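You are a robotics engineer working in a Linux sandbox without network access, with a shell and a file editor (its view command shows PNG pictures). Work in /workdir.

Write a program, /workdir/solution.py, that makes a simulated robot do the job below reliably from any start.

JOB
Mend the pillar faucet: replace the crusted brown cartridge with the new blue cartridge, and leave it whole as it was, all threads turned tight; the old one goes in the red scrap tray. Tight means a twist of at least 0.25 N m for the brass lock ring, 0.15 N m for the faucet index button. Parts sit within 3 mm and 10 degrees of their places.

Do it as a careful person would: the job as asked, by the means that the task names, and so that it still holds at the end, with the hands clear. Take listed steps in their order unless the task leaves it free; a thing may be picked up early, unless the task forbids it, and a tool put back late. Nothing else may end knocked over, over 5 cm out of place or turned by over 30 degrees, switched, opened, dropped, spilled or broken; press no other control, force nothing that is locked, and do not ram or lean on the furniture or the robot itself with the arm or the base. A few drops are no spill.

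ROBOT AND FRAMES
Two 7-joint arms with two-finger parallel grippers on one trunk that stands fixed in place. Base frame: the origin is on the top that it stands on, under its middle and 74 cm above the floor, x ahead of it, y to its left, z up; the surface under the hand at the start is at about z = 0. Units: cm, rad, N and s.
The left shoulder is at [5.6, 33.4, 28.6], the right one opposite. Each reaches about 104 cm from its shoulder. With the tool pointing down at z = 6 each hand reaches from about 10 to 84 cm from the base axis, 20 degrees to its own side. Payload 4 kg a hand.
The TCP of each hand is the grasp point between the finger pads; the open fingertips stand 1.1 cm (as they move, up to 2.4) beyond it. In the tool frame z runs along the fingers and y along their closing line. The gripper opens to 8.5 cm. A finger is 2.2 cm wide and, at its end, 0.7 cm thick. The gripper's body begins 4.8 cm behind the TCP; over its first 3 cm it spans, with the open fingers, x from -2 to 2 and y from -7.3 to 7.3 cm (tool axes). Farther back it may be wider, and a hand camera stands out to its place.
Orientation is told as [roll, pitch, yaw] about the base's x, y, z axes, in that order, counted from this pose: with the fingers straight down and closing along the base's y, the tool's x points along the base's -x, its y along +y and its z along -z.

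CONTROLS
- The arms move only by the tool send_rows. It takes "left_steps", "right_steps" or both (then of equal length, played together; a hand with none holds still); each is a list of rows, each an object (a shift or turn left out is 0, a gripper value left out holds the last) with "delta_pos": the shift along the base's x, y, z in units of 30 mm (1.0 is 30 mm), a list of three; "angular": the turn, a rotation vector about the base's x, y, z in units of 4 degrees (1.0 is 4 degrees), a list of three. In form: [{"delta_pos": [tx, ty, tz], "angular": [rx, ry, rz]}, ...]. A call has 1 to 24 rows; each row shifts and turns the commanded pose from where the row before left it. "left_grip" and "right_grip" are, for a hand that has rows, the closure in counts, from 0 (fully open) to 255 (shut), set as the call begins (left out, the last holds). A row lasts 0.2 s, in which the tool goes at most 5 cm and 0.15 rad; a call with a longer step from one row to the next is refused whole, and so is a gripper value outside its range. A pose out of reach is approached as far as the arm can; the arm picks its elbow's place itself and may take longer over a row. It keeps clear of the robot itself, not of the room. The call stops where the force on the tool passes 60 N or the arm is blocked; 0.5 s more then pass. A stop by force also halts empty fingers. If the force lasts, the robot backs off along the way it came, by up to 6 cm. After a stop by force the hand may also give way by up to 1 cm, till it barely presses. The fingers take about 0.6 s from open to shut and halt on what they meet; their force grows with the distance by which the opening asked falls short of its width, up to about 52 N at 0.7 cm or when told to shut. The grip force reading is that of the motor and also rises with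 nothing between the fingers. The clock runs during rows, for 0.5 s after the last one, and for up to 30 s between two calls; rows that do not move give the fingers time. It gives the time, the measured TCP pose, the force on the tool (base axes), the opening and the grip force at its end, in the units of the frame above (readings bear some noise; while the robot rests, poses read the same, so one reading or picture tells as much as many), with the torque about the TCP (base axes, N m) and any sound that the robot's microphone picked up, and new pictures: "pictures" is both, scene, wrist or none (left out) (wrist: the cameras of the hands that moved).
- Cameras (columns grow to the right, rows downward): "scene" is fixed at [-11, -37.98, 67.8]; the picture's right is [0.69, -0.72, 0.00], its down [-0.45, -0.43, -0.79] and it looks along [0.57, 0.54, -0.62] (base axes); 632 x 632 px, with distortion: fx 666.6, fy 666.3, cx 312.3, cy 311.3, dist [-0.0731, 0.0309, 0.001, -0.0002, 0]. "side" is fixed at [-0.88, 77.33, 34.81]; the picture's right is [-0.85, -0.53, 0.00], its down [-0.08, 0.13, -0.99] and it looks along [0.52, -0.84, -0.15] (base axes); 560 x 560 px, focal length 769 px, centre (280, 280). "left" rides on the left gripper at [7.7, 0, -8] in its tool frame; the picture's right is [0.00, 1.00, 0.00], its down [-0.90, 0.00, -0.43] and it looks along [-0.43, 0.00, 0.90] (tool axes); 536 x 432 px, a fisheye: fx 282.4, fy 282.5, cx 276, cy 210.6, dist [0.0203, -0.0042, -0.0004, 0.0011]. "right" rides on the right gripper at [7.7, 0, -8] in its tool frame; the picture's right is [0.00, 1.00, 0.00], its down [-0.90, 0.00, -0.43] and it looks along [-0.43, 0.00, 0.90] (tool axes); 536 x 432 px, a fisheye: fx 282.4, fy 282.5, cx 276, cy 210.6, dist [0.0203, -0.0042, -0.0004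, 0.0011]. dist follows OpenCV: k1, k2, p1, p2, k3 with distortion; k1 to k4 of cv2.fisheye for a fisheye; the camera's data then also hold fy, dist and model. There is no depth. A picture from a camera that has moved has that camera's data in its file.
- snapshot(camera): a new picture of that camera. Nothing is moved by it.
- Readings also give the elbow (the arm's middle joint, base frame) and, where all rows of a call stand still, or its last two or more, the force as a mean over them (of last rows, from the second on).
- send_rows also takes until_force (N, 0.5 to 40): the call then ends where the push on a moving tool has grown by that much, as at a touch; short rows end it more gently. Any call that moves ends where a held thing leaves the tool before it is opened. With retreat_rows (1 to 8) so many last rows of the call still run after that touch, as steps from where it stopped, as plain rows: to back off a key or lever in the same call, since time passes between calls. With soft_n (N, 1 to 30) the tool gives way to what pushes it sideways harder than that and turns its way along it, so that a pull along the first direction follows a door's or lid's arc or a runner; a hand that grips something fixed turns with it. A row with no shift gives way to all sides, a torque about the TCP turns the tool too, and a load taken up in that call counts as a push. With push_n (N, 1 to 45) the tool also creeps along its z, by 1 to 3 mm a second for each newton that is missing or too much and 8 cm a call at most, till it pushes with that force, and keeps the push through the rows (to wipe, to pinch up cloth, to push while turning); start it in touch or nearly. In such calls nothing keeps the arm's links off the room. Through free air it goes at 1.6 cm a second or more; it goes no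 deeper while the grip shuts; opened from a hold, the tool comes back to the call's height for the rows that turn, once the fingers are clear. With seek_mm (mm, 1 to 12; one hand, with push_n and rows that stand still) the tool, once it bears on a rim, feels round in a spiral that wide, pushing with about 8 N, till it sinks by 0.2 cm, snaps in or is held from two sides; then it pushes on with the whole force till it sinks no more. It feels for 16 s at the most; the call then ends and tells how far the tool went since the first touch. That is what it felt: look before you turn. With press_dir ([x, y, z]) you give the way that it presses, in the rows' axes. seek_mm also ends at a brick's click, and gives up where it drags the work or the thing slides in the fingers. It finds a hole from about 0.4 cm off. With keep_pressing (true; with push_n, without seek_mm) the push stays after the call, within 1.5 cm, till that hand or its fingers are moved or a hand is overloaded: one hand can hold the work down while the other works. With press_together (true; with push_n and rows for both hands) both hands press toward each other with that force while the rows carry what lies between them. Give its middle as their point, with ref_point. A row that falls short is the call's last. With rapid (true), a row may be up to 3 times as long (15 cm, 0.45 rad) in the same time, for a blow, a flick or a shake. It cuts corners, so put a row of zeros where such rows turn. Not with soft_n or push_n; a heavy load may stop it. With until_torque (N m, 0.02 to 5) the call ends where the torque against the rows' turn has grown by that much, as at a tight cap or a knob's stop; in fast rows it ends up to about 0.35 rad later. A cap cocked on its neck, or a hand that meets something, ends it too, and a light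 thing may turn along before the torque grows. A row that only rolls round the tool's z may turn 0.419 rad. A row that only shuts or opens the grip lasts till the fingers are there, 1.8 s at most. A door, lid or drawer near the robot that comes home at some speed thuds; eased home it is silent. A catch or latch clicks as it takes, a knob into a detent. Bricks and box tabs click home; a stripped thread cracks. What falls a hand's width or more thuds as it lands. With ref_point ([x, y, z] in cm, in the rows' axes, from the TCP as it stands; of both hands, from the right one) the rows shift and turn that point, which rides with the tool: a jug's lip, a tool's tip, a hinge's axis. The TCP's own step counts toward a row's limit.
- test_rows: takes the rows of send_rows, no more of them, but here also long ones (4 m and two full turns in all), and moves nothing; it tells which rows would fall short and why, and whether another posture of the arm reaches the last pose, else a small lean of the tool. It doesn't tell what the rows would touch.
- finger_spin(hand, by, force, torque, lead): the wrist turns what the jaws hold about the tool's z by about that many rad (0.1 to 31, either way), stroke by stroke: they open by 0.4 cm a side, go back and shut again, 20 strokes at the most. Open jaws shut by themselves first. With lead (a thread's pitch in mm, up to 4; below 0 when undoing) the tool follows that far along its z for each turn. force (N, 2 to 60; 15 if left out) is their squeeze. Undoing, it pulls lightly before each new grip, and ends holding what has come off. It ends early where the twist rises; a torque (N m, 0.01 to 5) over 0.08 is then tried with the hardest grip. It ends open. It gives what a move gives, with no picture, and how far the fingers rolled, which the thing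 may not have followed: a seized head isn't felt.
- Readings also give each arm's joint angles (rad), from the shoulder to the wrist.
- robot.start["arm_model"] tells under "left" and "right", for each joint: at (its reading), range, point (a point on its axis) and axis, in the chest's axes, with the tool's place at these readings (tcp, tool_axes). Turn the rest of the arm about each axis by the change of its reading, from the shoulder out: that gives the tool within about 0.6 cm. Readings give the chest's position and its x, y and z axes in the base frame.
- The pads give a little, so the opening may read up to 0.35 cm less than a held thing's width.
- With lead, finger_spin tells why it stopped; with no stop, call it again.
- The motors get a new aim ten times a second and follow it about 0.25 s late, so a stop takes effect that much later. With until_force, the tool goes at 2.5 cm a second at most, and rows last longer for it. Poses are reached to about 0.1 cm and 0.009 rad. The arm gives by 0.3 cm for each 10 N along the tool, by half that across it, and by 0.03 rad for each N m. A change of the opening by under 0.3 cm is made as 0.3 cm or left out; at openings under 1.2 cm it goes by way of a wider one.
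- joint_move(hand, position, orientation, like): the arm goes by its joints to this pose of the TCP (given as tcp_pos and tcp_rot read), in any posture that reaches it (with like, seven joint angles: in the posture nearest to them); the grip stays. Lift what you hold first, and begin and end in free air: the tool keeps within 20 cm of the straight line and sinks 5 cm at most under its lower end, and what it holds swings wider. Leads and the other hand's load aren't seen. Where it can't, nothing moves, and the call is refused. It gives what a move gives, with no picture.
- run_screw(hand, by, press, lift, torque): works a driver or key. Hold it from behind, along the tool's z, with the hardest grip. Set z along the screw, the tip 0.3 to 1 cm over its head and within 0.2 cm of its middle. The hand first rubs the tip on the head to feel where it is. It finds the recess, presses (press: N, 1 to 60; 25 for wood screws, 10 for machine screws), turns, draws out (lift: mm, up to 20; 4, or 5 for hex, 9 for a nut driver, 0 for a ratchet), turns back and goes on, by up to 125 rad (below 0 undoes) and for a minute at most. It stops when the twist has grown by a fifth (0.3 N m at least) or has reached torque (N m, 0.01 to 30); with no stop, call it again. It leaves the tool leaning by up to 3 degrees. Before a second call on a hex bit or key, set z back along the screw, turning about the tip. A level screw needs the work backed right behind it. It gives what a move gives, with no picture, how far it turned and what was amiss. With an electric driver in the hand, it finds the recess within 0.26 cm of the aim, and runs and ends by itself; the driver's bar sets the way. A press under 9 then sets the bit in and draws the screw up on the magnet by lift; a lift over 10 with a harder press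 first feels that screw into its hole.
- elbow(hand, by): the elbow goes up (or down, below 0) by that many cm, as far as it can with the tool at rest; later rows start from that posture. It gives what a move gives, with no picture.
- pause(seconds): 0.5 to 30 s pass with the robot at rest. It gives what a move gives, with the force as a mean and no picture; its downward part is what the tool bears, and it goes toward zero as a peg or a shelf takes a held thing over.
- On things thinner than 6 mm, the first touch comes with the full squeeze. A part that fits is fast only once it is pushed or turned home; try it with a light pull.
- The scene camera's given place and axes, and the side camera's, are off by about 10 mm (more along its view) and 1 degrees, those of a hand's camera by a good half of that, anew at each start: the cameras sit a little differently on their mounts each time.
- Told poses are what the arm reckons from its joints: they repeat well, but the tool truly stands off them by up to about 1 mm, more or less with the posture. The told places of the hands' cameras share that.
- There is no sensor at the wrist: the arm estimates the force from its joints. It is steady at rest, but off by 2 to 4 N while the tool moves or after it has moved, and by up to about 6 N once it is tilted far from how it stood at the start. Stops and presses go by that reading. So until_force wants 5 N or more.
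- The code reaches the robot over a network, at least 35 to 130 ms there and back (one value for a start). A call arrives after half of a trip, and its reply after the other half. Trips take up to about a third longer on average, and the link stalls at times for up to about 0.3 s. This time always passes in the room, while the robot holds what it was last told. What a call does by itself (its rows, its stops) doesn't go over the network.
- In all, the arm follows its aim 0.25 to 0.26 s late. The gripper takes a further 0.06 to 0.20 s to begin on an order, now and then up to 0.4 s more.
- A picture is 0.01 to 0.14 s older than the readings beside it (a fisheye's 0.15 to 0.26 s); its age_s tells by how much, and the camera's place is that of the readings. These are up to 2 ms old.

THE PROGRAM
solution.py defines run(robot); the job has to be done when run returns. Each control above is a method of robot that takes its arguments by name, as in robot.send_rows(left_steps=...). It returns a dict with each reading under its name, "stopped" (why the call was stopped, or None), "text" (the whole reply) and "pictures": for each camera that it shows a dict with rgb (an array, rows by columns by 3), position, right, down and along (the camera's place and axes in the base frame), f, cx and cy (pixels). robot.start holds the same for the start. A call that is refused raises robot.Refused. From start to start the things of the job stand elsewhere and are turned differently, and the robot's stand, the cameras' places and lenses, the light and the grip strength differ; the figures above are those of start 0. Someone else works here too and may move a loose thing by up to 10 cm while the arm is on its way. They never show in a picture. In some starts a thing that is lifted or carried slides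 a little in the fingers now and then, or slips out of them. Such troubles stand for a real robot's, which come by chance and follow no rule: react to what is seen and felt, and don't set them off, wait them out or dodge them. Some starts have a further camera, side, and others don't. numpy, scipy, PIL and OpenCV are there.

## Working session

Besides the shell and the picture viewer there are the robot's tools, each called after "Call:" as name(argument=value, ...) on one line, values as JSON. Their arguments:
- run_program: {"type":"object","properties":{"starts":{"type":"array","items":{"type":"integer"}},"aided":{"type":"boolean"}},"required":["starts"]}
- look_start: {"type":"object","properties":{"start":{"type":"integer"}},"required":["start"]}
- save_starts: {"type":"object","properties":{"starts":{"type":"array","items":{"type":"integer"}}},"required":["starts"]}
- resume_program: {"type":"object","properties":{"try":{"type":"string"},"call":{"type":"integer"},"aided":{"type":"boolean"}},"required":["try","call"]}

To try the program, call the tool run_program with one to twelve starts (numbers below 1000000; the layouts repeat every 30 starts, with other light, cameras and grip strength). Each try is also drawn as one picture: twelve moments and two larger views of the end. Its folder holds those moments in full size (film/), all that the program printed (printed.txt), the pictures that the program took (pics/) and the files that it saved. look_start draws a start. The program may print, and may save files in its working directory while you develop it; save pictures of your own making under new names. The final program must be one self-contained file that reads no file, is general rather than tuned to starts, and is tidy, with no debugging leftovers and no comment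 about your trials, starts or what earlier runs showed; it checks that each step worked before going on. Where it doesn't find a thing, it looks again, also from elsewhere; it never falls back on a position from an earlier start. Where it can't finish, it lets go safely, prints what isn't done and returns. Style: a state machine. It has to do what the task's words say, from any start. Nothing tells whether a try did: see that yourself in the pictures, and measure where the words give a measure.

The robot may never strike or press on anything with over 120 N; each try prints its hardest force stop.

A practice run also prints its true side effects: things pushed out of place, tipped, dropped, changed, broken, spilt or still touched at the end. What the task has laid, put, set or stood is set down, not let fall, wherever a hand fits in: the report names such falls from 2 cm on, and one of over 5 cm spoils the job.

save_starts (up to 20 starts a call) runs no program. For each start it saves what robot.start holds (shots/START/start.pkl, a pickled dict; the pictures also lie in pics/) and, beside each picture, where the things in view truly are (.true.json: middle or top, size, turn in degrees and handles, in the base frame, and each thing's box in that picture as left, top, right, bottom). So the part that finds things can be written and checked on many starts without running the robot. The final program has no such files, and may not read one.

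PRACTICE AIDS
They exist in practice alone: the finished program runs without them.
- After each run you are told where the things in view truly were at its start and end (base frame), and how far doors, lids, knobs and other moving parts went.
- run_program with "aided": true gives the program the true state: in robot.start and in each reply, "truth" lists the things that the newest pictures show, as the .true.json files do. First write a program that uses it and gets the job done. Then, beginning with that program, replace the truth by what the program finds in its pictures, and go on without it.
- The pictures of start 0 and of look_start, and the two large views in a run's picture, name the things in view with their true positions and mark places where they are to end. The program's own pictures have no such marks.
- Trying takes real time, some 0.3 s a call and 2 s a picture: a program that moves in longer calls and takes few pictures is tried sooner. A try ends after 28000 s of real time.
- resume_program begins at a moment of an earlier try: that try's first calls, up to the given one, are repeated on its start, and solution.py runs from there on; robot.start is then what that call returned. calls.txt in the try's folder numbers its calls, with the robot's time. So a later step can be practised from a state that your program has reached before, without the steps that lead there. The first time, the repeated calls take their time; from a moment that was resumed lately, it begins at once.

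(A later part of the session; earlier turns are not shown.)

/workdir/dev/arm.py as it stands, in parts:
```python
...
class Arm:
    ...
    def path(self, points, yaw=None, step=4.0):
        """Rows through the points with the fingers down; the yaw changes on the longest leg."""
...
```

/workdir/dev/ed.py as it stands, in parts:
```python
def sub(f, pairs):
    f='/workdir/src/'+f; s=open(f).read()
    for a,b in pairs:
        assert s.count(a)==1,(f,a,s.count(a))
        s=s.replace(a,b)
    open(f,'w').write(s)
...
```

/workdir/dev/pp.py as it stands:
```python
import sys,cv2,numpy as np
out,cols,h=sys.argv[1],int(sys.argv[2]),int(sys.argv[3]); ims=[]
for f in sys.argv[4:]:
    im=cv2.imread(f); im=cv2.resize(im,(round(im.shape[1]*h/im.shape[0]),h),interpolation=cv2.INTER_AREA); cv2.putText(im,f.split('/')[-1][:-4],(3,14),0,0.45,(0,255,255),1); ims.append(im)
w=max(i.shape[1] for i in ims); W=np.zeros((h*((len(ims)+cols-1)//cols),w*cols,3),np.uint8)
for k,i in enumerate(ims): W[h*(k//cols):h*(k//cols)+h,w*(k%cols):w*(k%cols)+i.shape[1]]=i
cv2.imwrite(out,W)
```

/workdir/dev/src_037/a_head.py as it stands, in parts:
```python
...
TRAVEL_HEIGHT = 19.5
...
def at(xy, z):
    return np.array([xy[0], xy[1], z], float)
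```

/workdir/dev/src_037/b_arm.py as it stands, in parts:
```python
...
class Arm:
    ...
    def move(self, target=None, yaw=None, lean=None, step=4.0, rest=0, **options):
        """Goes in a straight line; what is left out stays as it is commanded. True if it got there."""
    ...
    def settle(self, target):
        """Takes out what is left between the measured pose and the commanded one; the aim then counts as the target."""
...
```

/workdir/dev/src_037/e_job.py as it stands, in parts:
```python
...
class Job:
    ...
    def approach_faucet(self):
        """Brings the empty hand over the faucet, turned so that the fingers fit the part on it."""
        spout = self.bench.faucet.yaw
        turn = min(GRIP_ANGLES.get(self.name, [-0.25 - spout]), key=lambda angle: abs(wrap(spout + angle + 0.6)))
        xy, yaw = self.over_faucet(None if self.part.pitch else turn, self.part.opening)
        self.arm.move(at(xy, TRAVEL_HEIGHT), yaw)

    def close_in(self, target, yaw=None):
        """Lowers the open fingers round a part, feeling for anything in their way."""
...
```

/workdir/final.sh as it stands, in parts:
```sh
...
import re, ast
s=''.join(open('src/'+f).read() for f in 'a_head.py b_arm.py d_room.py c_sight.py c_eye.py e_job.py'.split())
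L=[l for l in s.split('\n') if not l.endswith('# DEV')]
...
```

Call:
resume_program(try="037_start105", call=267, aided=true)

```text
start 105: the program ran to its end; ended at 501 s after 0 calls; force stops 0; side effects: tp new is still touched; picture: runs/043_start105/film.png
truly, at the start (base frame, cm): pillar faucet on its stone block middle [20.9, -1.8, 5.4], turned -99.0 degrees; new blue cartridge middle [18.0, 12.6, 4.8], turned 110.0 degrees; cross handle middle [20.6, -3.7, 12.8], turned -99.0 degrees; faucet bell shroud middle [20.6, -3.7, 10.3], turned -99.0 degrees; faucet index button middle [20.6, -3.7, 14.4], turned -99.0 degrees; crusted brown cartridge middle [20.6, -3.7, 10.7], turned -99.0 degrees; red scrap tray top [20.8, -17.4, 1.2], turned -89.0 degrees; left sliding door middle [70.0, 2.0, 29.5], slid to 51.9 (shut 0.0, open 51.9); faucet leaflet middle [50.9, -5.2, 13.3], turned -92.0 degrees; red scrap tray middle [20.8, -17.4, 2.0], turned -89.0 degrees
truly, at the end (base frame, cm): pillar faucet on its stone block middle [20.9, -2.0, 5.4], turned -99.0 degrees; new blue cartridge middle [20.5, -4.0, 10.7], turned -99.0 degrees; cross handle middle [28.2, 12.3, 1.7], turned -105.0 degrees; brass lock ring middle [33.2, 2.3, 1.7], turned -45.0 degrees; faucet bell shroud middle [23.1, 21.2, 2.3], turned -84.0 degrees; faucet index button middle [31.5, -6.6, 1.5], turned -109.0 degrees; crusted brown cartridge middle [22.0, -15.8, 5.1], turned -114.0 degrees; red scrap tray top [20.8, -17.4, 1.2], turned -89.0 degrees; grey work board middle [24.0, -0.3, 0.4], turned -89.0 degrees; red scrap tray middle [20.8, -17.4, 2.0], turned -89.0 degrees; faucet leaflet middle [50.9, -5.2, 13.3], turned -92.0 degrees
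truly, parts that move: left sliding door slides from 0 (shut) to 519 (open) mm: 519 at the start, 519 to 519 on the way, 519 at the end
['time: 501.2', 'right_tcp_pos: [20.56, -3.95, 14.27]', 'right_tcp_rot: [-0.009, -0.003, 2.991]', 'right_contact_force: [-5.3, -9.0, 49.1]', 'right_mean force: [-5.2, -8.88, 48.93]', 'right_ft_torque: [-0.39, 0.31, 0.11]', 'right_gripper_width: 1.36', 'right_grip_force: 12.0', "right joints allow a turn about the tool's z of: [2.793, -5.76]"]
```

Call:
resume_program(try="037_start105", call=381, aided=true)

```text
start 105: the program ran to its end; ended at 692 s after 0 calls; force stops 1, the hardest at 60 N; side effects: tp bell is still touched; picture: runs/044_start105/film.png
truly, at the start (base frame, cm): pillar faucet on its stone block middle [20.9, -1.8, 5.4], turned -99.0 degrees; new blue cartridge middle [18.0, 12.6, 4.8], turned 110.0 degrees; cross handle middle [20.6, -3.7, 12.8], turned -99.0 degrees; faucet bell shroud middle [20.6, -3.7, 10.3], turned -99.0 degrees; faucet index button middle [20.6, -3.7, 14.4], turned -99.0 degrees; crusted brown cartridge middle [20.6, -3.7, 10.7], turned -99.0 degrees; red scrap tray top [20.8, -17.4, 1.2], turned -89.0 degrees; left sliding door middle [70.0, 2.0, 29.5], slid to 51.9 (shut 0.0, open 51.9); faucet leaflet middle [50.9, -5.2, 13.3], turned -92.0 degrees; red scrap tray middle [20.8, -17.4, 2.0], turned -89.0 degrees
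truly, at the end (base frame, cm): pillar faucet on its stone block middle [20.7, -2.0, 5.4], turned -100.0 degrees; new blue cartridge middle [20.3, -4.0, 10.7], turned -100.0 degrees; cross handle middle [28.2, 12.3, 1.7], turned -105.0 degrees; brass lock ring middle [20.4, -4.0, 9.9], turned -94.0 degrees; faucet bell shroud middle [20.5, -4.0, 18.6], turned -99.0 degrees; faucet index button middle [31.5, -6.5, 1.5], turned -109.0 degrees; crusted brown cartridge middle [22.0, -15.8, 5.2], turned -114.0 degrees; red scrap tray top [20.8, -17.3, 1.2], turned -89.0 degrees; grey work board middle [24.0, -0.3, 0.4], turned -89.0 degrees; red scrap tray middle [20.8, -17.3, 2.0], turned -89.0 degrees; faucet leaflet middle [50.9, -5.2, 13.3], turned -92.0 degrees
truly, parts that move: left sliding door slides from 0 (shut) to 519 (open) mm: 519 at the start, 519 to 519 on the way, 519 at the end
['taken']
```

```bash
cd /workdir && python - <<'E'
def show(r,a,b):
    L=[l.split() for l in open(f'runs/{r}/calls.txt')]
    print(r,' '.join(f"{L[i][0]}:{float(L[i][1])-float(L[i-1][1]):.1f}{'' if L[i][3]=='send_rows' else L[i][3][:3]}" for i in range(a-1,b)))
show('037_start105',267,382)
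E
P=runs/037_start105/pics; python dev/pp.py /tmp/a.png 4 300 $(for n in 317 322 327 330 345 349 354 365; do echo $P/${n}_right.png; done)
```

```text
037_start105 267:1.1 268:0.9 269:1.3 270:1.2 271:4.6 272:1.2 273:0.0sna 274:0.9 275:5.4 276:0.9 277:1.2 278:0.1sna 279:0.7 280:2.4 281:0.8 282:1.2 283:0.0sna 284:0.9 285:1.1 286:0.1sna 287:1.2 288:1.1 289:0.1sna 290:1.1 291:2.2elb 292:1.1 293:0.1sna 294:3.0 295:1.9elb 296:1.1 297:0.1sna 298:2.2 299:1.2 300:0.0sna 301:5.7 302:1.8 303:1.1 304:0.1sna 305:0.8 306:5.4 307:1.0 308:1.1 309:0.1sna 310:0.8 311:1.6 312:1.0 313:1.3 314:1.7 315:1.1 316:1.6 317:1.8 318:1.1 319:0.1sna 320:0.8 321:5.4 322:1.8 323:1.3 324:2.6 325:1.6 326:4.0 327:1.7 328:3.2 329:2.0 330:4.0 331:1.0 332:3.7 333:0.9 334:3.3 335:2.0 336:3.2 337:1.8 338:3.4 339:1.0 340:3.2 341:1.8 342:4.0 343:1.2 344:3.2 345:1.3 346:3.4 347:1.1 348:1.6 349:0.9 350:0.9 351:1.6 352:1.2 353:4.6 354:1.1 355:1.2 356:1.2 357:1.2 358:0.9 359:1.2 360:0.9 361:1.2 362:1.9 363:3.5 364:1.4 365:3.4 366:1.7elb 367:1.2 368:0.1sna 369:0.8 370:5.4 371:1.2 372:0.1sna 373:0.7 374:2.0 375:1.4 376:1.6 377:1.3 378:1.3 379:2.0 380:1.2 381:0.0sna 382:0.9
```

View /tmp/a.png

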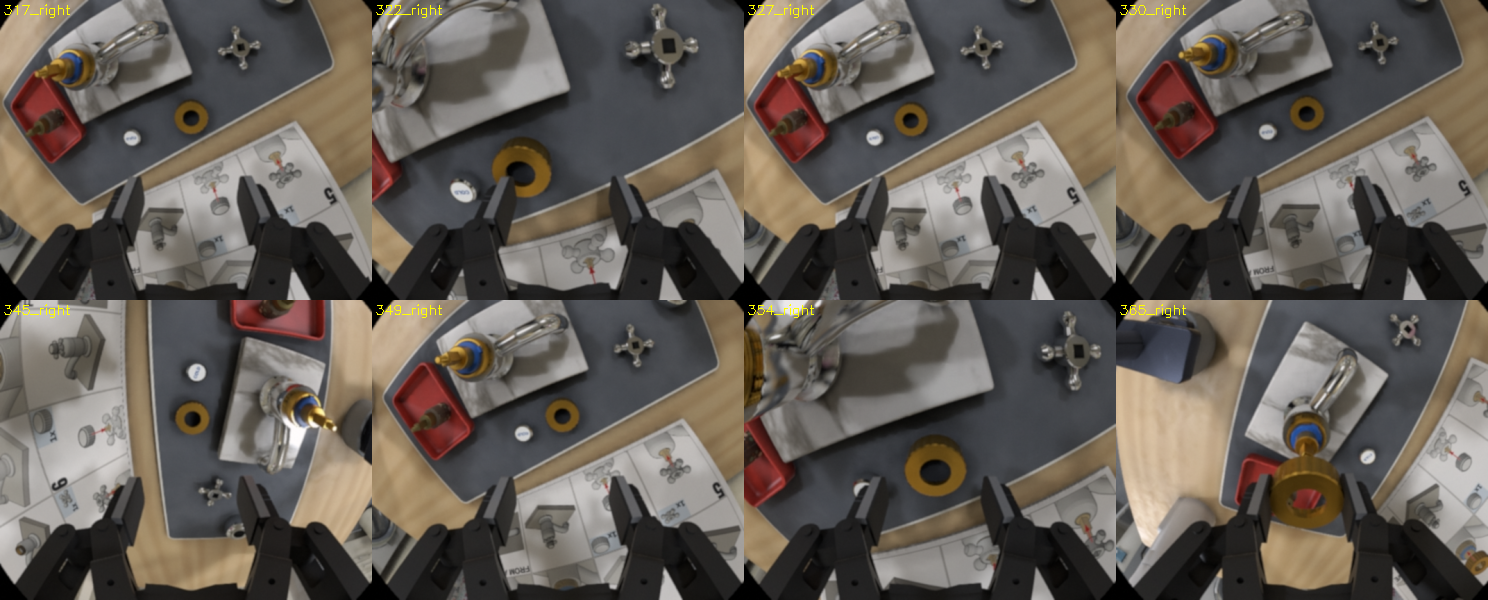

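Call:
resume_program(try="037_start105", call=326, aided=true)

```text
start 105: the program ran to its end; ended at 589 s after 0 calls; force stops 1, the hardest at 60 N; side effects: none; picture: runs/045_start105/film.png
truly, at the start (base frame, cm): pillar faucet on its stone block middle [20.9, -1.8, 5.4], turned -99.0 degrees; new blue cartridge middle [18.0, 12.6, 4.8], turned 110.0 degrees; cross handle middle [20.6, -3.7, 12.8], turned -99.0 degrees; faucet bell shroud middle [20.6, -3.7, 10.3], turned -99.0 degrees; faucet index button middle [20.6, -3.7, 14.4], turned -99.0 degrees; crusted brown cartridge middle [20.6, -3.7, 10.7], turned -99.0 degrees; red scrap tray top [20.8, -17.4, 1.2], turned -89.0 degrees; left sliding door middle [70.0, 2.0, 29.5], slid to 51.9 (shut 0.0, open 51.9); faucet leaflet middle [50.9, -5.2, 13.3], turned -92.0 degrees; red scrap tray middle [20.8, -17.4, 2.0], turned -89.0 degrees
truly, at the end (base frame, cm): pillar faucet on its stone block middle [20.8, -2.1, 5.4], turned -99.0 degrees; new blue cartridge middle [20.5, -4.0, 10.8], turned -99.0 degrees; cross handle middle [28.2, 12.3, 1.7], turned -105.0 degrees; brass lock ring middle [20.5, -4.0, 10.6], turned 114.0 degrees; faucet bell shroud middle [23.1, 21.2, 2.3], turned -84.0 degrees; faucet index button middle [31.5, -6.6, 1.5], turned -109.0 degrees; crusted brown cartridge middle [22.0, -15.8, 5.2], turned -114.0 degrees; red scrap tray top [20.8, -17.4, 1.2], turned -89.0 degrees; grey work board middle [24.0, -0.3, 0.4], turned -89.0 degrees; red scrap tray middle [20.8, -17.4, 2.0], turned -89.0 degrees; faucet leaflet middle [50.9, -5.2, 13.3], turned -92.0 degrees
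truly, parts that move: left sliding door slides from 0 (shut) to 519 (open) mm: 519 at the start, 519 to 519 on the way, 519 at the end
['time: 589.2', 'right_tcp_pos: [20.59, -4.04, 12.15]', 'right_tcp_rot: [-0.002, -0.006, -0.039]', 'right_contact_force: [0.5, -0.6, -0.1]', 'right_ft_torque: [0.24, 0.13, 0.11]', 'right_gripper_width: 5.48', 'right_grip_force: 0.1', "right joints allow a turn about the tool's z of: [5.934, -2.443]", 'stops so far: 1, the hardest at 60 N']
```

Call:
resume_program(try="037_start105", call=268, aided=true)

```text
start 105: the program ran to its end; ended at 502 s after 0 calls; force stops 1, the hardest at 60 N; side effects: tp new is still touched; picture: runs/046_start105/film.png
truly, at the start (base frame, cm): pillar faucet on its stone block middle [20.9, -1.8, 5.4], turned -99.0 degrees; new blue cartridge middle [18.0, 12.6, 4.8], turned 110.0 degrees; cross handle middle [20.6, -3.7, 12.8], turned -99.0 degrees; faucet bell shroud middle [20.6, -3.7, 10.3], turned -99.0 degrees; faucet index button middle [20.6, -3.7, 14.4], turned -99.0 degrees; crusted brown cartridge middle [20.6, -3.7, 10.7], turned -99.0 degrees; red scrap tray top [20.8, -17.4, 1.2], turned -89.0 degrees; left sliding door middle [70.0, 2.0, 29.5], slid to 51.9 (shut 0.0, open 51.9); faucet leaflet middle [50.9, -5.2, 13.3], turned -92.0 degrees; red scrap tray middle [20.8, -17.4, 2.0], turned -89.0 degrees
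truly, at the end (base frame, cm): pillar faucet on its stone block middle [20.9, -2.0, 5.4], turned -99.0 degrees; new blue cartridge middle [20.5, -4.0, 10.7], turned -99.0 degrees; cross handle middle [28.2, 12.3, 1.7], turned -105.0 degrees; brass lock ring middle [33.2, 2.3, 1.7], turned -45.0 degrees; faucet bell shroud middle [23.1, 21.2, 2.3], turned -84.0 degrees; faucet index button middle [31.5, -6.6, 1.5], turned -109.0 degrees; crusted brown cartridge middle [22.0, -15.8, 5.1], turned -114.0 degrees; red scrap tray top [20.8, -17.4, 1.2], turned -89.0 degrees; grey work board middle [24.0, -0.3, 0.4], turned -89.0 degrees; red scrap tray middle [20.8, -17.4, 2.0], turned -89.0 degrees; faucet leaflet middle [50.9, -5.2, 13.3], turned -92.0 degrees
truly, parts that move: left sliding door slides from 0 (shut) to 519 (open) mm: 519 at the start, 519 to 519 on the way, 519 at the end
['time: 502.1', 'right_tcp_pos: [20.58, -3.94, 14.36]', 'right_tcp_rot: [-0.003, -0.002, 2.991]', 'right_contact_force: [0.2, 0.7, 0.8]', 'right_ft_torque: [-0.14, 0.1, 0.09]', 'right_gripper_width: 1.12', 'right_grip_force: 0.5', "right joints allow a turn about the tool's z of: [2.793, -5.76]", 'stops so far: 1, the hardest at 60 N', 'stopped in row 2 (right hand): the force on the tool passed its limit at 60 N (the readings are from after the stop); the commanded pose is now the measured one']
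```

```bash
cd /workdir && cat > solution.py <<'E'
def run(robot):
    def show(s): print([l[:120] for l in s['text'].split('\n') if not l.startswith(('left_', 'chest', 'right_joint', 'right_elbow', 'right_tcp_rot', 'right joints', 'right_ft'))])
    show(robot.send_rows(right_steps=[{'delta_pos': [0, 0, 0.1]}] * 7))
    show(robot.send_rows(right_steps=[{'delta_pos': [0, 0, 0.4]}]))
E
grep -h -B3 -A1 "held thing left the tool" runs/036_start9[0-3]/my_log.txt | cut -c1-150 | head -40
```

```text
[506.5] r n=3 d=[0.0 0.0 -0.3] w=0.00 o=None: p=[37.92 6.65 14.25] rot=[-0.007 -0.012 -0.103] F=[-8.4 -13.4 44.0] Tz=0.0 w=1.2 gf=6.6 j7=1.885 e=[27 -
[507.6] r n=3 d=[0.0 0.0 -0.3] w=0.00 o=None: p=[37.93 6.65 14.25] rot=[-0.005 -0.012 -0.103] F=[-9.7 -13.3 49.1] Tz=-0.04 w=1.2 gf=7.2 j7=1.885 e=[27
[508.8] r n=3 d=[0.0 0.0 4.23] w=0.00 o=None: p=[37.91 6.59 15.61] rot=[0.002 -0.003 -0.103] F=[-1.1 -1.1 -1.3] Tz=-0.1 w=1.4 gf=0.1 j7=1.899 e=[27 -1
     | stopped in row 3 (right hand): the held thing left the tool; the commanded pose is now the measured one
[509.6] r n=1 d=[-0.0 -0.01 0.05] w=0.00 o=None: p=[37.91 6.58 15.61] rot=[0.002 -0.003 -0.105] F=[0.1 -1.3 -1.3] Tz=-0.05 w=1.4 gf=0.1 j7=1.899 e=[27
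--
[529.2] r n=3 d=[0.0 0.0 -0.3] w=-0.00 o=None: p=[27.5 8.92 14.35] rot=[0.0 -0.003 -0.011] F=[-4.6 -10.0 43.1] Tz=0.27 w=1.33 gf=9.1 j7=1.988 e=[18 -1
[530.4] r n=3 d=[0.0 0.0 -0.3] w=-0.00 o=None: p=[27.49 8.92 14.34] rot=[0.0 -0.005 -0.011] F=[-5.2 -11.8 48.9] Tz=0.28 w=1.33 gf=8.7 j7=1.986 e=[18 -
[531.4] r n=2 d=[0.0 0.0 3.83] w=-0.00 o=None: p=[27.44 8.92 15.65] rot=[-0.005 -0.002 -0.011] F=[0.1 -0.1 1.3] Tz=-0.01 w=1.44 gf=0.0 j7=1.983 e=[17 
     | stopped in row 2 (right hand): the held thing left the tool; the commanded pose is now the measured one
[532.2] r n=1 d=[0.04 -0.08 0.01] w=-0.00 o=None: p=[27.51 8.82 15.62] rot=[-0.005 -0.002 -0.011] F=[-0.1 -0.1 1.0] Tz=0.04 w=1.44 gf=0.1 j7=1.984 e=[
--
[801.0] r n=3 d=[0.0 0.0 -0.3] w=-0.00 o=None: p=[27.45 9.01 14.25] rot=[0.002 -0.007 -0.016] F=[-2.5 -2.9 23.1] Tz=0.19 w=2.15 gf=2.9 j7=1.796 e=[22 
     | heard: snap
[801.9] r n=2 d=[0.0 0.0 2.49] w=-0.00 o=None: p=[27.47 8.93 15.59] rot=[0.0 -0.005 -0.017] F=[0.1 1.1 1.0] Tz=0.11 w=2.41 gf=0.1 j7=1.803 e=[21 -17 6
     | stopped in row 2 (right hand): the held thing left the tool; the commanded pose is now the measured one
[802.7] r n=1 d=[0.02 -0.03 0.07] w=0.00 o=None: p=[27.47 8.93 15.72] rot=[0.0 -0.005 -0.017] F=[-0.4 0.6 1.3] Tz=0.06 w=2.37 gf=0.0 j7=1.803 e=[21 -1
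--
[489.2] r n=3 d=[0.0 0.0 -0.3] w=0.00 o=None: p=[33.0 7.46 14.31] rot=[-0.002 0.004 -3.035] F=[-8.6 -8.8 44.8] Tz=-0.08 w=1.2 gf=2.7 j7=-0.627 e=[14 -
[490.4] r n=3 d=[0.0 0.0 -0.3] w=0.00 o=None: p=[33.0 7.48 14.3] rot=[-0.002 0.004 -3.035] F=[-9.5 -10.1 50.4] Tz=-0.07 w=1.2 gf=3.0 j7=-0.627 e=[14 -
[491.6] r n=3 d=[0.0 0.0 4.02] w=0.00 o=None: p=[32.97 7.23 15.68] rot=[0.0 0.004 -3.035] F=[-0.4 -0.8 0.1] Tz=-0.11 w=1.44 gf=0.1 j7=-0.639 e=[14 -11
     | stopped in row 3 (right hand): the held thing left the tool; the commanded pose is now the measured one
[492.4] r n=1 d=[-0.02 -0.01 -0.02] w=-0.00 o=None: p=[32.97 7.23 15.68] rot=[0.002 0.002 -3.035] F=[-0.4 -0.8 0.1] Tz=-0.12 w=1.44 gf=0.0 j7=-0.639 e
--
[500.2] r n=3 d=[0.0 0.0 -0.3] w=-0.00 o=None: p=[32.14 9.45 14.27] rot=[-0.004 -0.005 2.695] F=[-6.1 -10.6 45.1] Tz=0.08 w=1.28 gf=7.8 j7=-1.281 e=[1
[501.4] r n=3 d=[0.0 0.0 -0.3] w=-0.00 o=None: p=[32.15 9.46 14.27] rot=[-0.004 -0.005 2.695] F=[-7.0 -11.9 50.5] Tz=0.11 w=1.28 gf=8.6 j7=-1.281 e=[1
[502.5] r n=3 d=[0.0 0.0 4.18] w=-0.00 o=None: p=[32.06 9.33 15.68] rot=[-0.004 -0.002 2.693] F=[4.0 0.4 0.0] Tz=-0.24 w=1.4 gf=0.1 j7=-1.293 e=[15 -1
     | stopped in row 3 (right hand): the held thing left the tool; the commanded pose is now the measured one
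[503.3] r n=1 d=[0.03 0.03 -0.02] w=0.00 o=None: p=[32.06 9.34 15.66] rot=[-0.004 -0.002 2.695] F=[3.9 0.3 0.1] Tz=-0.25 w=1.4 gf=0.1 j7=-1.293 e=[15 
```

Call:
resume_program(try="037_start105", call=267, aided=true)

```text
start 105: the program ran to its end; ended at 503 s after 2 calls; force stops 1, the hardest at 60 N; side effects: none; picture: runs/047_start105/film.png
truly, at the start (base frame, cm): pillar faucet on its stone block middle [20.9, -1.8, 5.4], turned -99.0 degrees; new blue cartridge middle [18.0, 12.6, 4.8], turned 110.0 degrees; cross handle middle [20.6, -3.7, 12.8], turned -99.0 degrees; faucet bell shroud middle [20.6, -3.7, 10.3], turned -99.0 degrees; faucet index button middle [20.6, -3.7, 14.4], turned -99.0 degrees; crusted brown cartridge middle [20.6, -3.7, 10.7], turned -99.0 degrees; red scrap tray top [20.8, -17.4, 1.2], turned -89.0 degrees; left sliding door middle [70.0, 2.0, 29.5], slid to 51.9 (shut 0.0, open 51.9); faucet leaflet middle [50.9, -5.2, 13.3], turned -92.0 degrees; red scrap tray middle [20.8, -17.4, 2.0], turned -89.0 degrees
truly, at the end (base frame, cm): pillar faucet on its stone block middle [20.9, -2.0, 5.4], turned -99.0 degrees; new blue cartridge middle [20.5, -3.9, 10.7], turned -99.0 degrees; cross handle middle [28.2, 12.3, 1.7], turned -105.0 degrees; brass lock ring middle [33.2, 2.3, 1.7], turned -45.0 degrees; faucet bell shroud middle [23.1, 21.2, 2.3], turned -84.0 degrees; faucet index button middle [31.5, -6.6, 1.5], turned -109.0 degrees; crusted brown cartridge middle [22.0, -15.8, 5.2], turned -114.0 degrees; red scrap tray top [20.8, -17.4, 1.2], turned -89.0 degrees; grey work board middle [24.0, -0.3, 0.4], turned -89.0 degrees; red scrap tray middle [20.8, -17.4, 2.0],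 turned -89.0 degrees; faucet leaflet middle [50.9, -5.2, 13.3], turned -92.0 degrees
truly, parts that move: left sliding door slides from 0 (shut) to 519 (open) mm: 519 at the start, 519 to 519 on the way, 519 at the end
['time: 502.3', 'right_tcp_pos: [20.58, -3.9, 14.36]', 'right_contact_force: [0.5, 0.7, 1.1]', 'right_gripper_width: 1.12', 'right_grip_force: 0.2', 'stops so far: 1, the hardest at 60 N', 'stopped in row 3 (right hand): the force on the tool passed its limit at 60 N (the readings are from after the stop); th']
['time: 503.1', 'right_tcp_pos: [20.5, -3.96, 15.55]', 'right_contact_force: [0.5, -0.1, -2.2]', 'right_gripper_width: 1.4', 'right_grip_force: 0.1', 'stops so far: 1, the hardest at 60 N']
```

```bash
cd /workdir && python - <<'E'
import sys; sys.path.insert(0,'dev')
from ed import sub
sub('e_job.py',[("""        self.arm.move(at(xy, TRAVEL_HEIGHT), yaw)

    def close_in""","""        self.arm.move(at(xy, TRAVEL_HEIGHT), yaw, rest=1)
        self.arm.settle(at(xy, TRAVEL_HEIGHT))

    def close_in""")])
E
./final.sh; cat dev/yaws.py; python dev/yaws.py runs/036_* runs/038_*; for r in runs/036_* runs/038_*; do grep -h "twist button" $r/my_log.txt | tr '\n' ' '; echo; done
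```

```text
used once: ['__add__', '__neg__', 'fasten', 'finish', 'give_up', 'hand_over', 'locate', 'pick', 'pick_fallen', 'put_away', 'recover', 'stand_up', 'survey', 'take_off']
undefined: ['refusal']
1446 lines, longest 128 over 130: 0
import glob,re,sys,math
w=lambda a:(a+180)%360-180
for r in sorted(sys.argv[1:]):
    L=open(r+'/my_log.txt').read().split('\n'); st=''; T={}; o={}; done={}
    for l in L:
        if l.startswith('=='):
            if st: o[st]=dict(T)
            st=l[3:]
        g=re.match(r'\s+T (.*) \[(.*)\] (\S+) tilt (\S+)',l)
        if g: T[g[1].split()[-1]]=float(g[3]); 
        if g and st.startswith('put_away') and g[1].split()[-1]==st[9:] and ('lift',st[9:]) not in o: o['lift',st[9:]]=float(g[3])
        g=re.match(r'\s+twist (\w+) (\S+)',l)
        if g: o['tw',g[1]]=float(g[2])
    s=r[5:]
    for k in ('ring','button'):
        if 'fasten_'+k in o:
            f=o['fasten_'+k]['block']; a=o['place_'+k][k]; b=o['fasten_'+k][k]
            s+=f"  {k}: placed {w(a-f):5.0f} end {w(b-f):5.0f} diff {w(b-a):5.0f} tw {o['tw',k]:.2f}"
    print(s)
036_start100  ring: placed    15 end   -37 diff   -52 tw 0.86  button: placed    16 end     4 diff   -12 tw 0.25
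036_start101  ring: placed    11 end     4 diff    -7 tw 0.65  button: placed     9 end     1 diff    -8 tw 0.32
036_start90  ring: placed    14 end     5 diff    -9 tw 0.64  button: placed     6 end    -5 diff   -11 tw 0.43
036_start91  ring: placed    12 end     6 diff    -6 tw 0.49  button: placed    11 end     0 diff   -11 tw 0.47
036_start92  ring: placed     9 end     1 diff    -8 tw 0.65  button: placed    -1 end   -10 diff    -9 tw 0.29
036_start93  ring: placed    13 end     5 diff    -8 tw 0.65  button: placed    13 end     2 diff   -11 tw 0.46
036_start94  ring: placed    16 end     6 diff   -10 tw 0.72  button: placed   -33 end   -37 diff    -4 tw 0.29
036_start95  ring: placed    12 end     2 diff   -10 tw 0.77  button: placed     7 end    -3 diff   -10 tw 0.23
036_start96  ring: placed    11 end     7 diff    -4 tw 0.56  button: placed    14 end     5 diff    -9 tw 0.43
036_start97  ring: placed    12 end     6 diff    -6 tw 0.52  button: placed    12 end    -2 diff   -14 tw 0.31
036_start98  ring: placed    11 end   155 diff   144 tw 0.64  button: placed    12 end     2 diff   -10 tw 0.41
036_start99  ring: placed    14 end     4 diff   -10 tw 0.82  button: placed     3 end    -8 diff   -11 tw 0.33
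038_start105  ring: placed    14 end     6 diff    -8 tw 0.46  button: placed     6 end    -2 diff    -8 tw 0.28
038_start109  ring: placed    15 end     9 diff    -6 tw 0.62  button: placed     1 end   -12 diff   -13 tw 0.38
038_start113  ring: placed   -41 end   -53 diff   -12 tw 0.75  button: placed     1 end    -7 diff    -8 tw 0.30
   twist button 0.01    twist button 0.25 
   twist button 0.32 
   twist button 0.43 
   twist button 0.47 
   twist button 0.29 
   twist button 0.46 
   twist button 0.29 
   twist button -0.06    twist button 0.1    twist button 0.21    twist button 0.23 
   twist button 0.19    twist button 0.43 
   twist button 0.31 
   twist button 0.41 
   twist button 0.33 
   twist button 0.28 
   twist button 0.38 
   twist button 0.3 
```

Call:
run_program(starts=[114,115,116,117,118,119,120,121,122,123,124,125], aided=false)

```text
start 114: the program ran to its end; ended at 867 s after 471 calls; force stops 0; side effects: none; picture: runs/048_start114/film.png
truly, at the start (base frame, cm): pillar faucet on its stone block middle [31.8, 9.5, 5.4], turned -101.0 degrees; new blue cartridge middle [20.2, 14.6, 4.8], turned -133.0 degrees; cross handle middle [31.4, 7.6, 12.8], turned -101.0 degrees; faucet bell shroud middle [31.4, 7.6, 10.3], turned -101.0 degrees; faucet index button middle [31.4, 7.6, 14.4], turned -101.0 degrees; red scrap tray top [26.3, -6.6, 1.2], turned -96.0 degrees; faucet leaflet middle [60.6, 8.4, 13.3], turned -89.0 degrees; grey work board middle [31.6, 10.0, 0.4], turned -96.0 degrees; red scrap tray middle [26.3, -6.6, 2.0], turned -96.0 degrees; left sliding door middle [80.0, 17.0, 29.5], slid to 51.9 (shut 0.0, open 51.9)
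truly, at the end (base frame, cm): pillar faucet on its stone block middle [31.7, 9.5, 5.4], turned -102.0 degrees; new blue cartridge middle [31.3, 7.6, 10.7], turned -102.0 degrees; cross handle middle [31.3, 7.5, 12.8], turned -101.0 degrees; faucet bell shroud middle [31.3, 7.6, 10.3], turned -102.0 degrees; faucet index button middle [31.3, 7.6, 14.4], turned -105.0 degrees; crusted brown cartridge middle [26.2, -6.6, 5.2], turned -116.0 degrees; red scrap tray top [26.2, -6.5, 1.2], turned -96.0 degrees; grey work board middle [31.5, 10.0, 0.4], turned -96.0 degrees; red scrap tray middle [26.2, -6.5, 2.0], turned -96.0 degrees; faucet leaflet middle [60.6, 8.4, 13.3], turned -89.0 degrees
truly, parts that move: left sliding door slides from 0 (shut) to 519 (open) mm: 519 at the start, 519 to 519 on the way, 519 at the end

start 115: the program ran to its end; ended at 884 s after 466 calls; force stops 0; side effects: none; picture: runs/048_start115/film.png
truly, at the start (base frame, cm): pillar faucet on its stone block middle [32.4, 6.9, 5.4], turned -78.0 degrees; new blue cartridge middle [21.6, 22.8, 4.8], turned -174.0 degrees; cross handle middle [32.8, 4.9, 12.8], turned -78.0 degrees; faucet bell shroud middle [32.8, 4.9, 10.3], turned -78.0 degrees; faucet index button middle [32.8, 4.9, 14.4], turned -78.0 degrees; red scrap tray top [30.0, -10.4, 1.2], turned -85.0 degrees; faucet leaflet middle [59.9, 21.4, 13.3], turned -90.0 degrees; left sliding door middle [80.0, 17.0, 29.5], slid to 51.9 (shut 0.0, open 51.9); red scrap tray middle [30.0, -10.4, 2.0], turned -85.0 degrees; grey work board middle [32.0, 6.8, 0.4], turned -85.0 degrees
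truly, at the end (base frame, cm): pillar faucet on its stone block middle [32.5, 6.8, 5.4], turned -78.0 degrees; new blue cartridge middle [32.9, 4.9, 10.7], turned -80.0 degrees; cross handle middle [32.9, 4.8, 12.8], turned -81.0 degrees; faucet bell shroud middle [32.9, 4.9, 10.3], turned -78.0 degrees; faucet index button middle [32.9, 4.9, 14.4], turned -74.0 degrees; crusted brown cartridge middle [30.0, -10.3, 5.2], turned -94.0 degrees; red scrap tray top [30.1, -10.3, 1.2], turned -85.0 degrees; grey work board middle [32.1, 6.9, 0.4], turned -85.0 degrees; red scrap tray middle [30.1, -10.3, 2.0], turned -85.0 degrees; faucet leaflet middle [59.9, 21.4, 13.3], turned -90.0 degrees
truly, parts that move: left sliding door slides from 0 (shut) to 519 (open) mm: 519 at the start, 519 to 519 on the way, 519 at the end

start 116: the program ran to its end; ended at 854 s after 488 calls; force stops 0; side effects: none; picture: runs/048_start116/film.png
truly, at the start (base frame, cm): pillar faucet on its stone block middle [29.5, 9.5, 5.4], turned -86.0 degrees; new blue cartridge middle [15.2, 12.3, 4.8], turned 160.0 degrees; cross handle middle [29.6, 7.5, 12.8], turned -86.0 degrees; faucet bell shroud middle [29.6, 7.5, 10.3], turned -86.0 degrees; faucet index button middle [29.6, 7.5, 14.4], turned -86.0 degrees; red scrap tray top [23.8, -8.4, 1.2], turned -92.0 degrees; faucet leaflet middle [55.4, 4.3, 13.3], turned -88.0 degrees; left sliding door middle [75.0, 12.0, 29.5], slid to 51.9 (shut 0.0, open 51.9); red scrap tray middle [23.8, -8.4, 2.0], turned -92.0 degrees; grey work board middle [27.8, 8.5, 0.4], turned -92.0 degrees
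truly, at the end (base frame, cm): pillar faucet on its stone block middle [29.4, 9.4, 5.4], turned -87.0 degrees; new blue cartridge middle [29.6, 7.4, 10.7], turned -87.0 degrees; cross handle middle [29.5, 7.4, 12.8], turned -86.0 degrees; faucet bell shroud middle [29.5, 7.4, 10.3], turned -87.0 degrees; faucet index button middle [29.5, 7.4, 14.4], turned -91.0 degrees; crusted brown cartridge middle [23.9, -8.7, 5.2], turned -102.0 degrees; red scrap tray top [23.8, -8.4, 1.2], turned -92.0 degrees; grey work board middle [27.8, 8.5, 0.4], turned -92.0 degrees; red scrap tray middle [23.8, -8.4, 2.0], turned -92.0 degrees; faucet leaflet middle [55.4, 4.3, 13.3], turned -88.0 degrees
truly, parts that move: left sliding door slides from 0 (shut) to 519 (open) mm: 519 at the start, 519 to 519 on the way, 519 at the end

start 117: the program ran to its end; ended at 842 s after 468 calls; force stops 0; side effects: none; picture: runs/048_start117/film.png
truly, at the start (base frame, cm): pillar faucet on its stone block middle [27.3, 6.7, 5.4], turned -95.0 degrees; new blue cartridge middle [24.4, 22.0, 4.8], turned 11.0 degrees; cross handle middle [27.1, 4.8, 12.8], turned -95.0 degrees; faucet bell shroud middle [27.1, 4.8, 10.3], turned -95.0 degrees; faucet index button middle [27.1, 4.8, 14.4], turned -95.0 degrees; red scrap tray top [24.4, -9.1, 1.2], turned -93.0 degrees; faucet leaflet middle [55.7, 6.4, 13.3], turned -88.0 degrees; left sliding door middle [75.0, 12.0, 29.5], slid to 51.9 (shut 0.0, open 51.9); heated towel rail switch middle [64.5, -0.4, 17.0], slid to 0.0 (shut 0.0, open 1.3); grey work board middle [28.8, 7.7, 0.4], turned -93.0 degrees; red scrap tray middle [24.4, -9.1, 2.0], turned -93.0 degrees
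truly, at the end (base frame, cm): pillar faucet on its stone block middle [27.1, 6.7, 5.4], turned -97.0 degrees; new blue cartridge middle [26.9, 4.7, 10.7], turned -98.0 degrees; cross handle middle [26.8, 4.7, 12.8], turned -98.0 degrees; faucet bell shroud middle [26.8, 4.7, 10.3], turned -97.0 degrees; faucet index button middle [26.8, 4.7, 14.4], turned -97.0 degrees; crusted brown cartridge middle [24.2, -9.0, 5.2], turned -110.0 degrees; red scrap tray top [24.4, -9.0, 1.2], turned -93.0 degrees; grey work board middle [28.8, 7.8, 0.4], turned -93.0 degrees; red scrap tray middle [24.4, -9.0, 2.0], turned -93.0 degrees; faucet leaflet middle [55.7, 6.4, 13.3], turned -88.0 degrees; heated towel rail switch middle [64.5, -0.4, 17.0], slid to 0.0 (shut 0.0, open 1.3)
truly, parts that move: left sliding door slides from 0 (shut) to 519 (open) mm: 519 at the start, 519 to 519 on the way, 519 at the end; heated towel rail switch slides from 0 (shut) to 13 (open) mm: 0 at the start, 0 to 0 on the way, 0 at the end

start 118: the program ran to its end; ended at 1174 s after 559 calls; force stops 0; side effects: none; picture: runs/048_start118/film.png
truly, at the start (base frame, cm): pillar faucet on its stone block middle [35.3, 4.0, 5.4], turned -91.0 degrees; new blue cartridge middle [22.8, 19.1, 4.8], turned -111.0 degrees; cross handle middle [35.3, 2.0, 12.8], turned -91.0 degrees; faucet bell shroud middle [35.3, 2.0, 10.3], turned -91.0 degrees; faucet index button middle [35.3, 2.0, 14.4], turned -91.0 degrees; red scrap tray top [31.2, -14.4, 1.2], turned -89.0 degrees; faucet leaflet middle [60.7, 2.3, 13.3], turned -87.0 degrees; red scrap tray middle [31.2, -14.4, 2.0], turned -89.0 degrees; grey work board middle [34.4, 2.6, 0.4], turned -89.0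 degrees; left sliding door middle [80.0, 12.0, 29.5], slid to 51.9 (shut 0.0, open 51.9)
truly, at the end (base frame, cm): pillar faucet on its stone block middle [35.4, 3.9, 5.4], turned -91.0 degrees; new blue cartridge middle [22.9, 19.0, 4.8], turned -111.0 degrees; cross handle middle [34.6, 19.1, 1.7], turned -105.0 degrees; brass lock ring middle [43.5, 18.3, 1.7], turned -26.0 degrees; faucet bell shroud middle [43.1, -10.7, 2.3], turned -107.0 degrees; faucet index button middle [24.8, 7.8, 1.5], turned -59.0 degrees; crusted brown cartridge middle [31.2, -14.4, 5.2], turned -107.0 degrees; red scrap tray top [31.3, -14.5, 1.2], turned -89.0 degrees; grey work board middle [34.5, 2.5, 0.4], turned -89.0 degrees; red scrap tray middle [31.3, -14.5, 2.0], turned -89.0 degrees; faucet leaflet middle [60.7, 2.3, 13.3], turned -87.0 degrees
truly, parts that move: left sliding door slides from 0 (shut) to 519 (open) mm: 519 at the start, 519 to 519 on the way, 519 at the end
Stopped because the fingers did not close on the part. Not done: take off the old cartridge, fit the new cartridge, fit the lock ring, fit the bell shroud, fit the cross handle, fit the index button.

start 119: the program ran to its end; ended at 1005 s after 580 calls; force stops 0; side effects: none; picture: runs/048_start119/film.png
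truly, at the start (base frame, cm): pillar faucet on its stone block middle [36.0, 13.2, 5.4], turned -89.0 degrees; new blue cartridge middle [22.3, 29.2, 4.8], turned -87.0 degrees; cross handle middle [36.0, 11.2, 12.8], turned -89.0 degrees; faucet bell shroud middle [36.0, 11.2, 10.3], turned -89.0 degrees; faucet index button middle [36.0, 11.2, 14.4], turned -89.0 degrees; red scrap tray top [29.4, -6.0, 1.2], turned -92.0 degrees; red scrap tray middle [29.4, -6.0, 2.0], turned -92.0 degrees; grey work board middle [33.6, 10.9, 0.4], turned -92.0 degrees; faucet leaflet middle [61.0, 12.4, 13.3], turned -93.0 degrees
truly, at the end (base frame, cm): pillar faucet on its stone block middle [36.0, 13.2, 5.4], turned -90.0 degrees; new blue cartridge middle [36.0, 11.2, 10.7], turned -90.0 degrees; cross handle middle [36.0, 11.1, 12.8], turned -90.0 degrees; faucet bell shroud middle [36.0, 11.2, 10.3], turned -112.0 degrees; faucet index button middle [36.0, 11.2, 14.4], turned -97.0 degrees; crusted brown cartridge middle [29.3, -6.0, 5.2], turned -105.0 degrees; red scrap tray top [29.4, -6.0, 1.2], turned -93.0 degrees; grey work board middle [33.6, 10.9, 0.4], turned -93.0 degrees; faucet leaflet middle [61.0, 12.4, 13.3], turned -93.0 degrees; red scrap tray middle [29.4, -6.0, 2.0], turned -93.0 degrees

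start 120: the program ran to its end; ended at 818 s after 462 calls; force stops 0; side effects: none; picture: runs/048_start120/film.png
truly, at the start (base frame, cm): pillar faucet on its stone block middle [38.1, 8.5, 5.4], turned -96.0 degrees; new blue cartridge middle [26.8, 4.0, 4.8], turned -164.0 degrees; cross handle middle [37.9, 6.5, 12.8], turned -96.0 degrees; faucet bell shroud middle [37.9, 6.5, 10.3], turned -96.0 degrees; faucet index button middle [37.9, 6.5, 14.4], turned -96.0 degrees; red scrap tray top [30.6, -9.4, 1.2], turned -90.0 degrees; red scrap tray middle [30.6, -9.4, 2.0], turned -90.0 degrees; faucet leaflet middle [61.1, 4.4, 13.3], turned -92.0 degrees; grey work board middle [34.2, 7.6, 0.4], turned -90.0 degrees; left sliding door middle [80.0, 7.0, 29.5], slid to 51.9 (shut 0.0, open 51.9)
truly, at the end (base frame, cm): pillar faucet on its stone block middle [38.2, 8.5, 5.4], turned -96.0 degrees; new blue cartridge middle [38.0, 6.5, 10.7], turned -96.0 degrees; cross handle middle [38.1, 6.5, 12.8], turned -96.0 degrees; faucet bell shroud middle [38.0, 6.5, 10.3], turned -96.0 degrees; faucet index button middle [38.0, 6.5, 14.4], turned -92.0 degrees; crusted brown cartridge middle [30.7, -9.4, 5.2], turned -108.0 degrees; red scrap tray top [30.7, -9.4, 1.2], turned -90.0 degrees; grey work board middle [34.3, 7.6, 0.4], turned -90.0 degrees; faucet leaflet middle [61.1, 4.4, 13.3], turned -92.0 degrees; red scrap tray middle [30.7, -9.4, 2.0], turned -90.0 degrees; left sliding door middle [80.0, 7.0, 29.5], slid to 51.9 (shut 0.0, open 51.9)
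truly, parts that move: left sliding door slides from 0 (shut) to 519 (open) mm: 519 at the start, 519 to 519 on the way, 519 at the end

start 121: the program ran to its end; ended at 877 s after 479 calls; force stops 0; side effects: none; picture: runs/048_start121/film.png
truly, at the start (base frame, cm): pillar faucet on its stone block middle [27.2, 10.9, 5.4], turned -92.0 degrees; new blue cartridge middle [22.6, 31.0, 4.8], turned 138.0 degrees; cross handle middle [27.2, 8.9, 12.8], turned -92.0 degrees; faucet bell shroud middle [27.2, 8.9, 10.3], turned -92.0 degrees; faucet index button middle [27.2, 8.9, 14.4], turned -92.0 degrees; red scrap tray top [29.5, -5.0, 1.2], turned -87.0 degrees; red scrap tray middle [29.5, -5.0, 2.0], turned -87.0 degrees; left sliding door middle [80.0, 17.0, 29.5], slid to 51.9 (shut 0.0, open 51.9); faucet leaflet middle [61.5, 2.4, 13.3], turned -89.0 degrees; grey work board middle [32.0, 12.1, 0.4], turned -87.0 degrees
truly, at the end (base frame, cm): pillar faucet on its stone block middle [27.3, 10.9, 5.4], turned -92.0 degrees; new blue cartridge middle [27.2, 8.9, 10.7], turned -92.0 degrees; cross handle middle [27.3, 8.9, 12.8], turned -93.0 degrees; faucet bell shroud middle [27.2, 8.9, 10.3], turned -88.0 degrees; faucet index button middle [27.2, 8.9, 14.4], turned -88.0 degrees; crusted brown cartridge middle [29.2, -5.1, 5.2], turned -107.0 degrees; red scrap tray top [29.5, -5.1, 1.2], turned -87.0 degrees; grey work board middle [32.0, 12.1, 0.4], turned -87.0 degrees; red scrap tray middle [29.5, -5.1, 2.0], turned -87.0 degrees; faucet leaflet middle [61.5, 2.4, 13.3], turned -89.0 degrees
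truly, parts that move: left sliding door slides from 0 (shut) to 519 (open) mm: 519 at the start, 519 to 519 on the way, 519 at the end

start 122: the program ran to its end; ended at 808 s after 457 calls; force stops 0; side effects: none; picture: runs/048_start122/film.png
truly, at the start (base frame, cm): pillar faucet on its stone block middle [32.8, 9.3, 5.4], turned -84.0 degrees; new blue cartridge middle [25.9, 29.3, 4.8], turned 68.0 degrees; cross handle middle [33.0, 7.3, 12.8], turned -84.0 degrees; faucet bell shroud middle [33.0, 7.3, 10.3], turned -84.0 degrees; faucet index button middle [33.0, 7.3, 14.4], turned -84.0 degrees; red scrap tray top [26.0, -7.5, 1.2], turned -97.0 degrees; red scrap tray middle [26.0, -7.5, 2.0], turned -97.0 degrees; faucet leaflet middle [61.4, 9.3, 13.3], turned -89.0 degrees; grey work board middle [31.6, 8.9, 0.4], turned -97.0 degrees; left sliding door middle [80.0, 17.0, 29.5], slid to 51.9 (shut 0.0, open 51.9)
truly, at the end (base frame, cm): pillar faucet on its stone block middle [32.8, 9.3, 5.4], turned -84.0 degrees; new blue cartridge middle [33.0, 7.4, 10.7], turned -84.0 degrees; cross handle middle [33.0, 7.4, 12.8], turned -83.0 degrees; faucet bell shroud middle [33.0, 7.3, 10.3], turned -84.0 degrees; faucet index button middle [33.0, 7.3, 14.4], turned -93.0 degrees; crusted brown cartridge middle [25.9, -7.4, 5.2], turned -100.0 degrees; red scrap tray top [26.0, -7.5, 1.2], turned -97.0 degrees; grey work board middle [31.6, 8.9, 0.4], turned -97.0 degrees; red scrap tray middle [26.0, -7.5, 2.0], turned -97.0 degrees; faucet leaflet middle [61.4, 9.3, 13.3], turned -89.0 degrees
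truly, parts that move: left sliding door slides from 0 (shut) to 519 (open) mm: 519 at the start, 519 to 519 on the way, 519 at the end

start 123: the program ran to its end; ended at 923 s after 546 calls; force stops 0; side effects: none; picture: runs/048_start123/film.png
truly, at the start (base frame, cm): pillar faucet on its stone block middle [32.9, 11.3, 5.4], turned -115.0 degrees; new blue cartridge middle [23.4, 26.8, 4.8], turned 47.0 degrees; cross handle middle [32.0, 9.5, 12.8], turned -115.0 degrees; faucet bell shroud middle [32.0, 9.5, 10.3], turned -115.0 degrees; faucet index button middle [32.0, 9.5, 14.4], turned -115.0 degrees; red scrap tray top [26.5, -4.9, 1.2], turned -95.0 degrees; grey work board middle [31.5, 11.8, 0.4], turned -95.0 degrees; faucet leaflet middle [61.2, 15.4, 13.3], turned -88.0 degrees; red scrap tray middle [26.5, -4.9, 2.0], turned -95.0 degrees; left sliding door middle [80.0, 17.0, 29.5], slid to 51.9 (shut 0.0, open 51.9)
truly, at the end (base frame, cm): pillar faucet on its stone block middle [32.8, 11.3, 5.4], turned -116.0 degrees; new blue cartridge middle [31.9, 9.5, 10.7], turned -116.0 degrees; cross handle middle [31.8, 9.5, 12.8], turned -117.0 degrees; faucet bell shroud middle [31.9, 9.5, 10.3], turned -117.0 degrees; faucet index button middle [31.9, 9.5, 14.4], turned -119.0 degrees; crusted brown cartridge middle [26.2, -4.9, 5.2], turned -132.0 degrees; red scrap tray top [26.5, -4.9, 1.2], turned -95.0 degrees; grey work board middle [31.5, 11.8, 0.4], turned -95.0 degrees; red scrap tray middle [26.5, -4.9, 2.0], turned -95.0 degrees; faucet leaflet middle [61.2, 15.4, 13.3], turned -88.0 degrees
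truly, parts that move: left sliding door slides from 0 (shut) to 519 (open) mm: 519 at the start, 519 to 519 on the way, 519 at the end

start 124: the program ran to its end; ended at 904 s after 493 calls; force stops 0; side effects: none; picture: runs/048_start124/film.png
truly, at the start (base frame, cm): pillar faucet on its stone block middle [29.7, 9.6, 5.4], turned -79.0 degrees; new blue cartridge middle [18.6, 23.0, 4.8], turned -77.0 degrees; cross handle middle [30.1, 7.7, 12.8], turned -79.0 degrees; faucet bell shroud middle [30.1, 7.7, 10.3], turned -79.0 degrees; faucet index button middle [30.1, 7.7, 14.4], turned -79.0 degrees; red scrap tray top [24.7, -8.0, 1.2], turned -88.0 degrees; faucet leaflet middle [54.7, 8.3, 13.3], turned -89.0 degrees; red scrap tray middle [24.7, -8.0, 2.0], turned -88.0 degrees; left sliding door middle [75.0, 22.0, 29.5], slid to 51.9 (shut 0.0, open 51.9); grey work board middle [27.7, 9.1, 0.4], turned -88.0 degrees
truly, at the end (base frame, cm): pillar faucet on its stone block middle [29.8, 9.8, 5.4], turned -80.0 degrees; new blue cartridge middle [30.2, 7.8, 10.7], turned -81.0 degrees; cross handle middle [30.2, 7.9, 12.8], turned -80.0 degrees; faucet bell shroud middle [30.2, 7.8, 10.3], turned -79.0 degrees; faucet index button middle [30.2, 7.8, 14.4], turned -89.0 degrees; crusted brown cartridge middle [24.7, -7.8, 5.2], turned -95.0 degrees; red scrap tray top [24.8, -7.9, 1.2], turned -88.0 degrees; grey work board middle [27.8, 9.2, 0.4], turned -88.0 degrees; faucet leaflet middle [54.7, 8.3, 13.3], turned -89.0 degrees; red scrap tray middle [24.8, -7.9, 2.0], turned -88.0 degrees
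truly, parts that move: left sliding door slides from 0 (shut) to 519 (open) mm: 519 at the start, 519 to 519 on the way, 519 at the end

start 125: the program ran to its end; ended at 883 s after 479 calls; force stops 0; side effects: none; picture: runs/048_start125/film.png
truly, at the start (base frame, cm): pillar faucet on its stone block middle [32.4, 8.0, 5.4], turned -69.0 degrees; new blue cartridge middle [24.4, 25.2, 4.8], turned 178.0 degrees; cross handle middle [33.1, 6.1, 12.8], turned -69.0 degrees; faucet bell shroud middle [33.1, 6.1, 10.3], turned -69.0 degrees; faucet index button middle [33.1, 6.1, 14.4], turned -69.0 degrees; red scrap tray top [28.2, -9.2, 1.2], turned -93.0 degrees; faucet leaflet middle [58.8, 14.6, 13.3], turned -89.0 degrees; red scrap tray middle [28.2, -9.2, 2.0], turned -93.0 degrees; grey work board middle [32.4, 7.6, 0.4], turned -93.0 degrees; left sliding door middle [80.0, 17.0, 29.5], slid to 51.9 (shut 0.0, open 51.9)
truly, at the end (base frame, cm): pillar faucet on its stone block middle [32.5, 8.0, 5.4], turned -69.0 degrees; new blue cartridge middle [33.2, 6.2, 10.7], turned -69.0 degrees; cross handle middle [33.3, 6.2, 12.8], turned -69.0 degrees; faucet bell shroud middle [33.2, 6.1, 10.3], turned -69.0 degrees; faucet index button middle [33.2, 6.1, 14.4], turned -68.0 degrees; crusted brown cartridge middle [28.3, -9.1, 5.2], turned -83.0 degrees; red scrap tray top [28.3, -9.2, 1.2], turned -93.0 degrees; grey work board middle [32.5, 7.7, 0.4], turned -93.0 degrees; red scrap tray middle [28.3, -9.2, 2.0], turned -93.0 degrees; faucet leaflet middle [58.8, 14.6, 13.3], turned -89.0 degrees
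truly, parts that move: left sliding door slides from 0 (shut) to 519 (open) mm: 519 at the start, 519 to 519 on the way, 519 at the end
```

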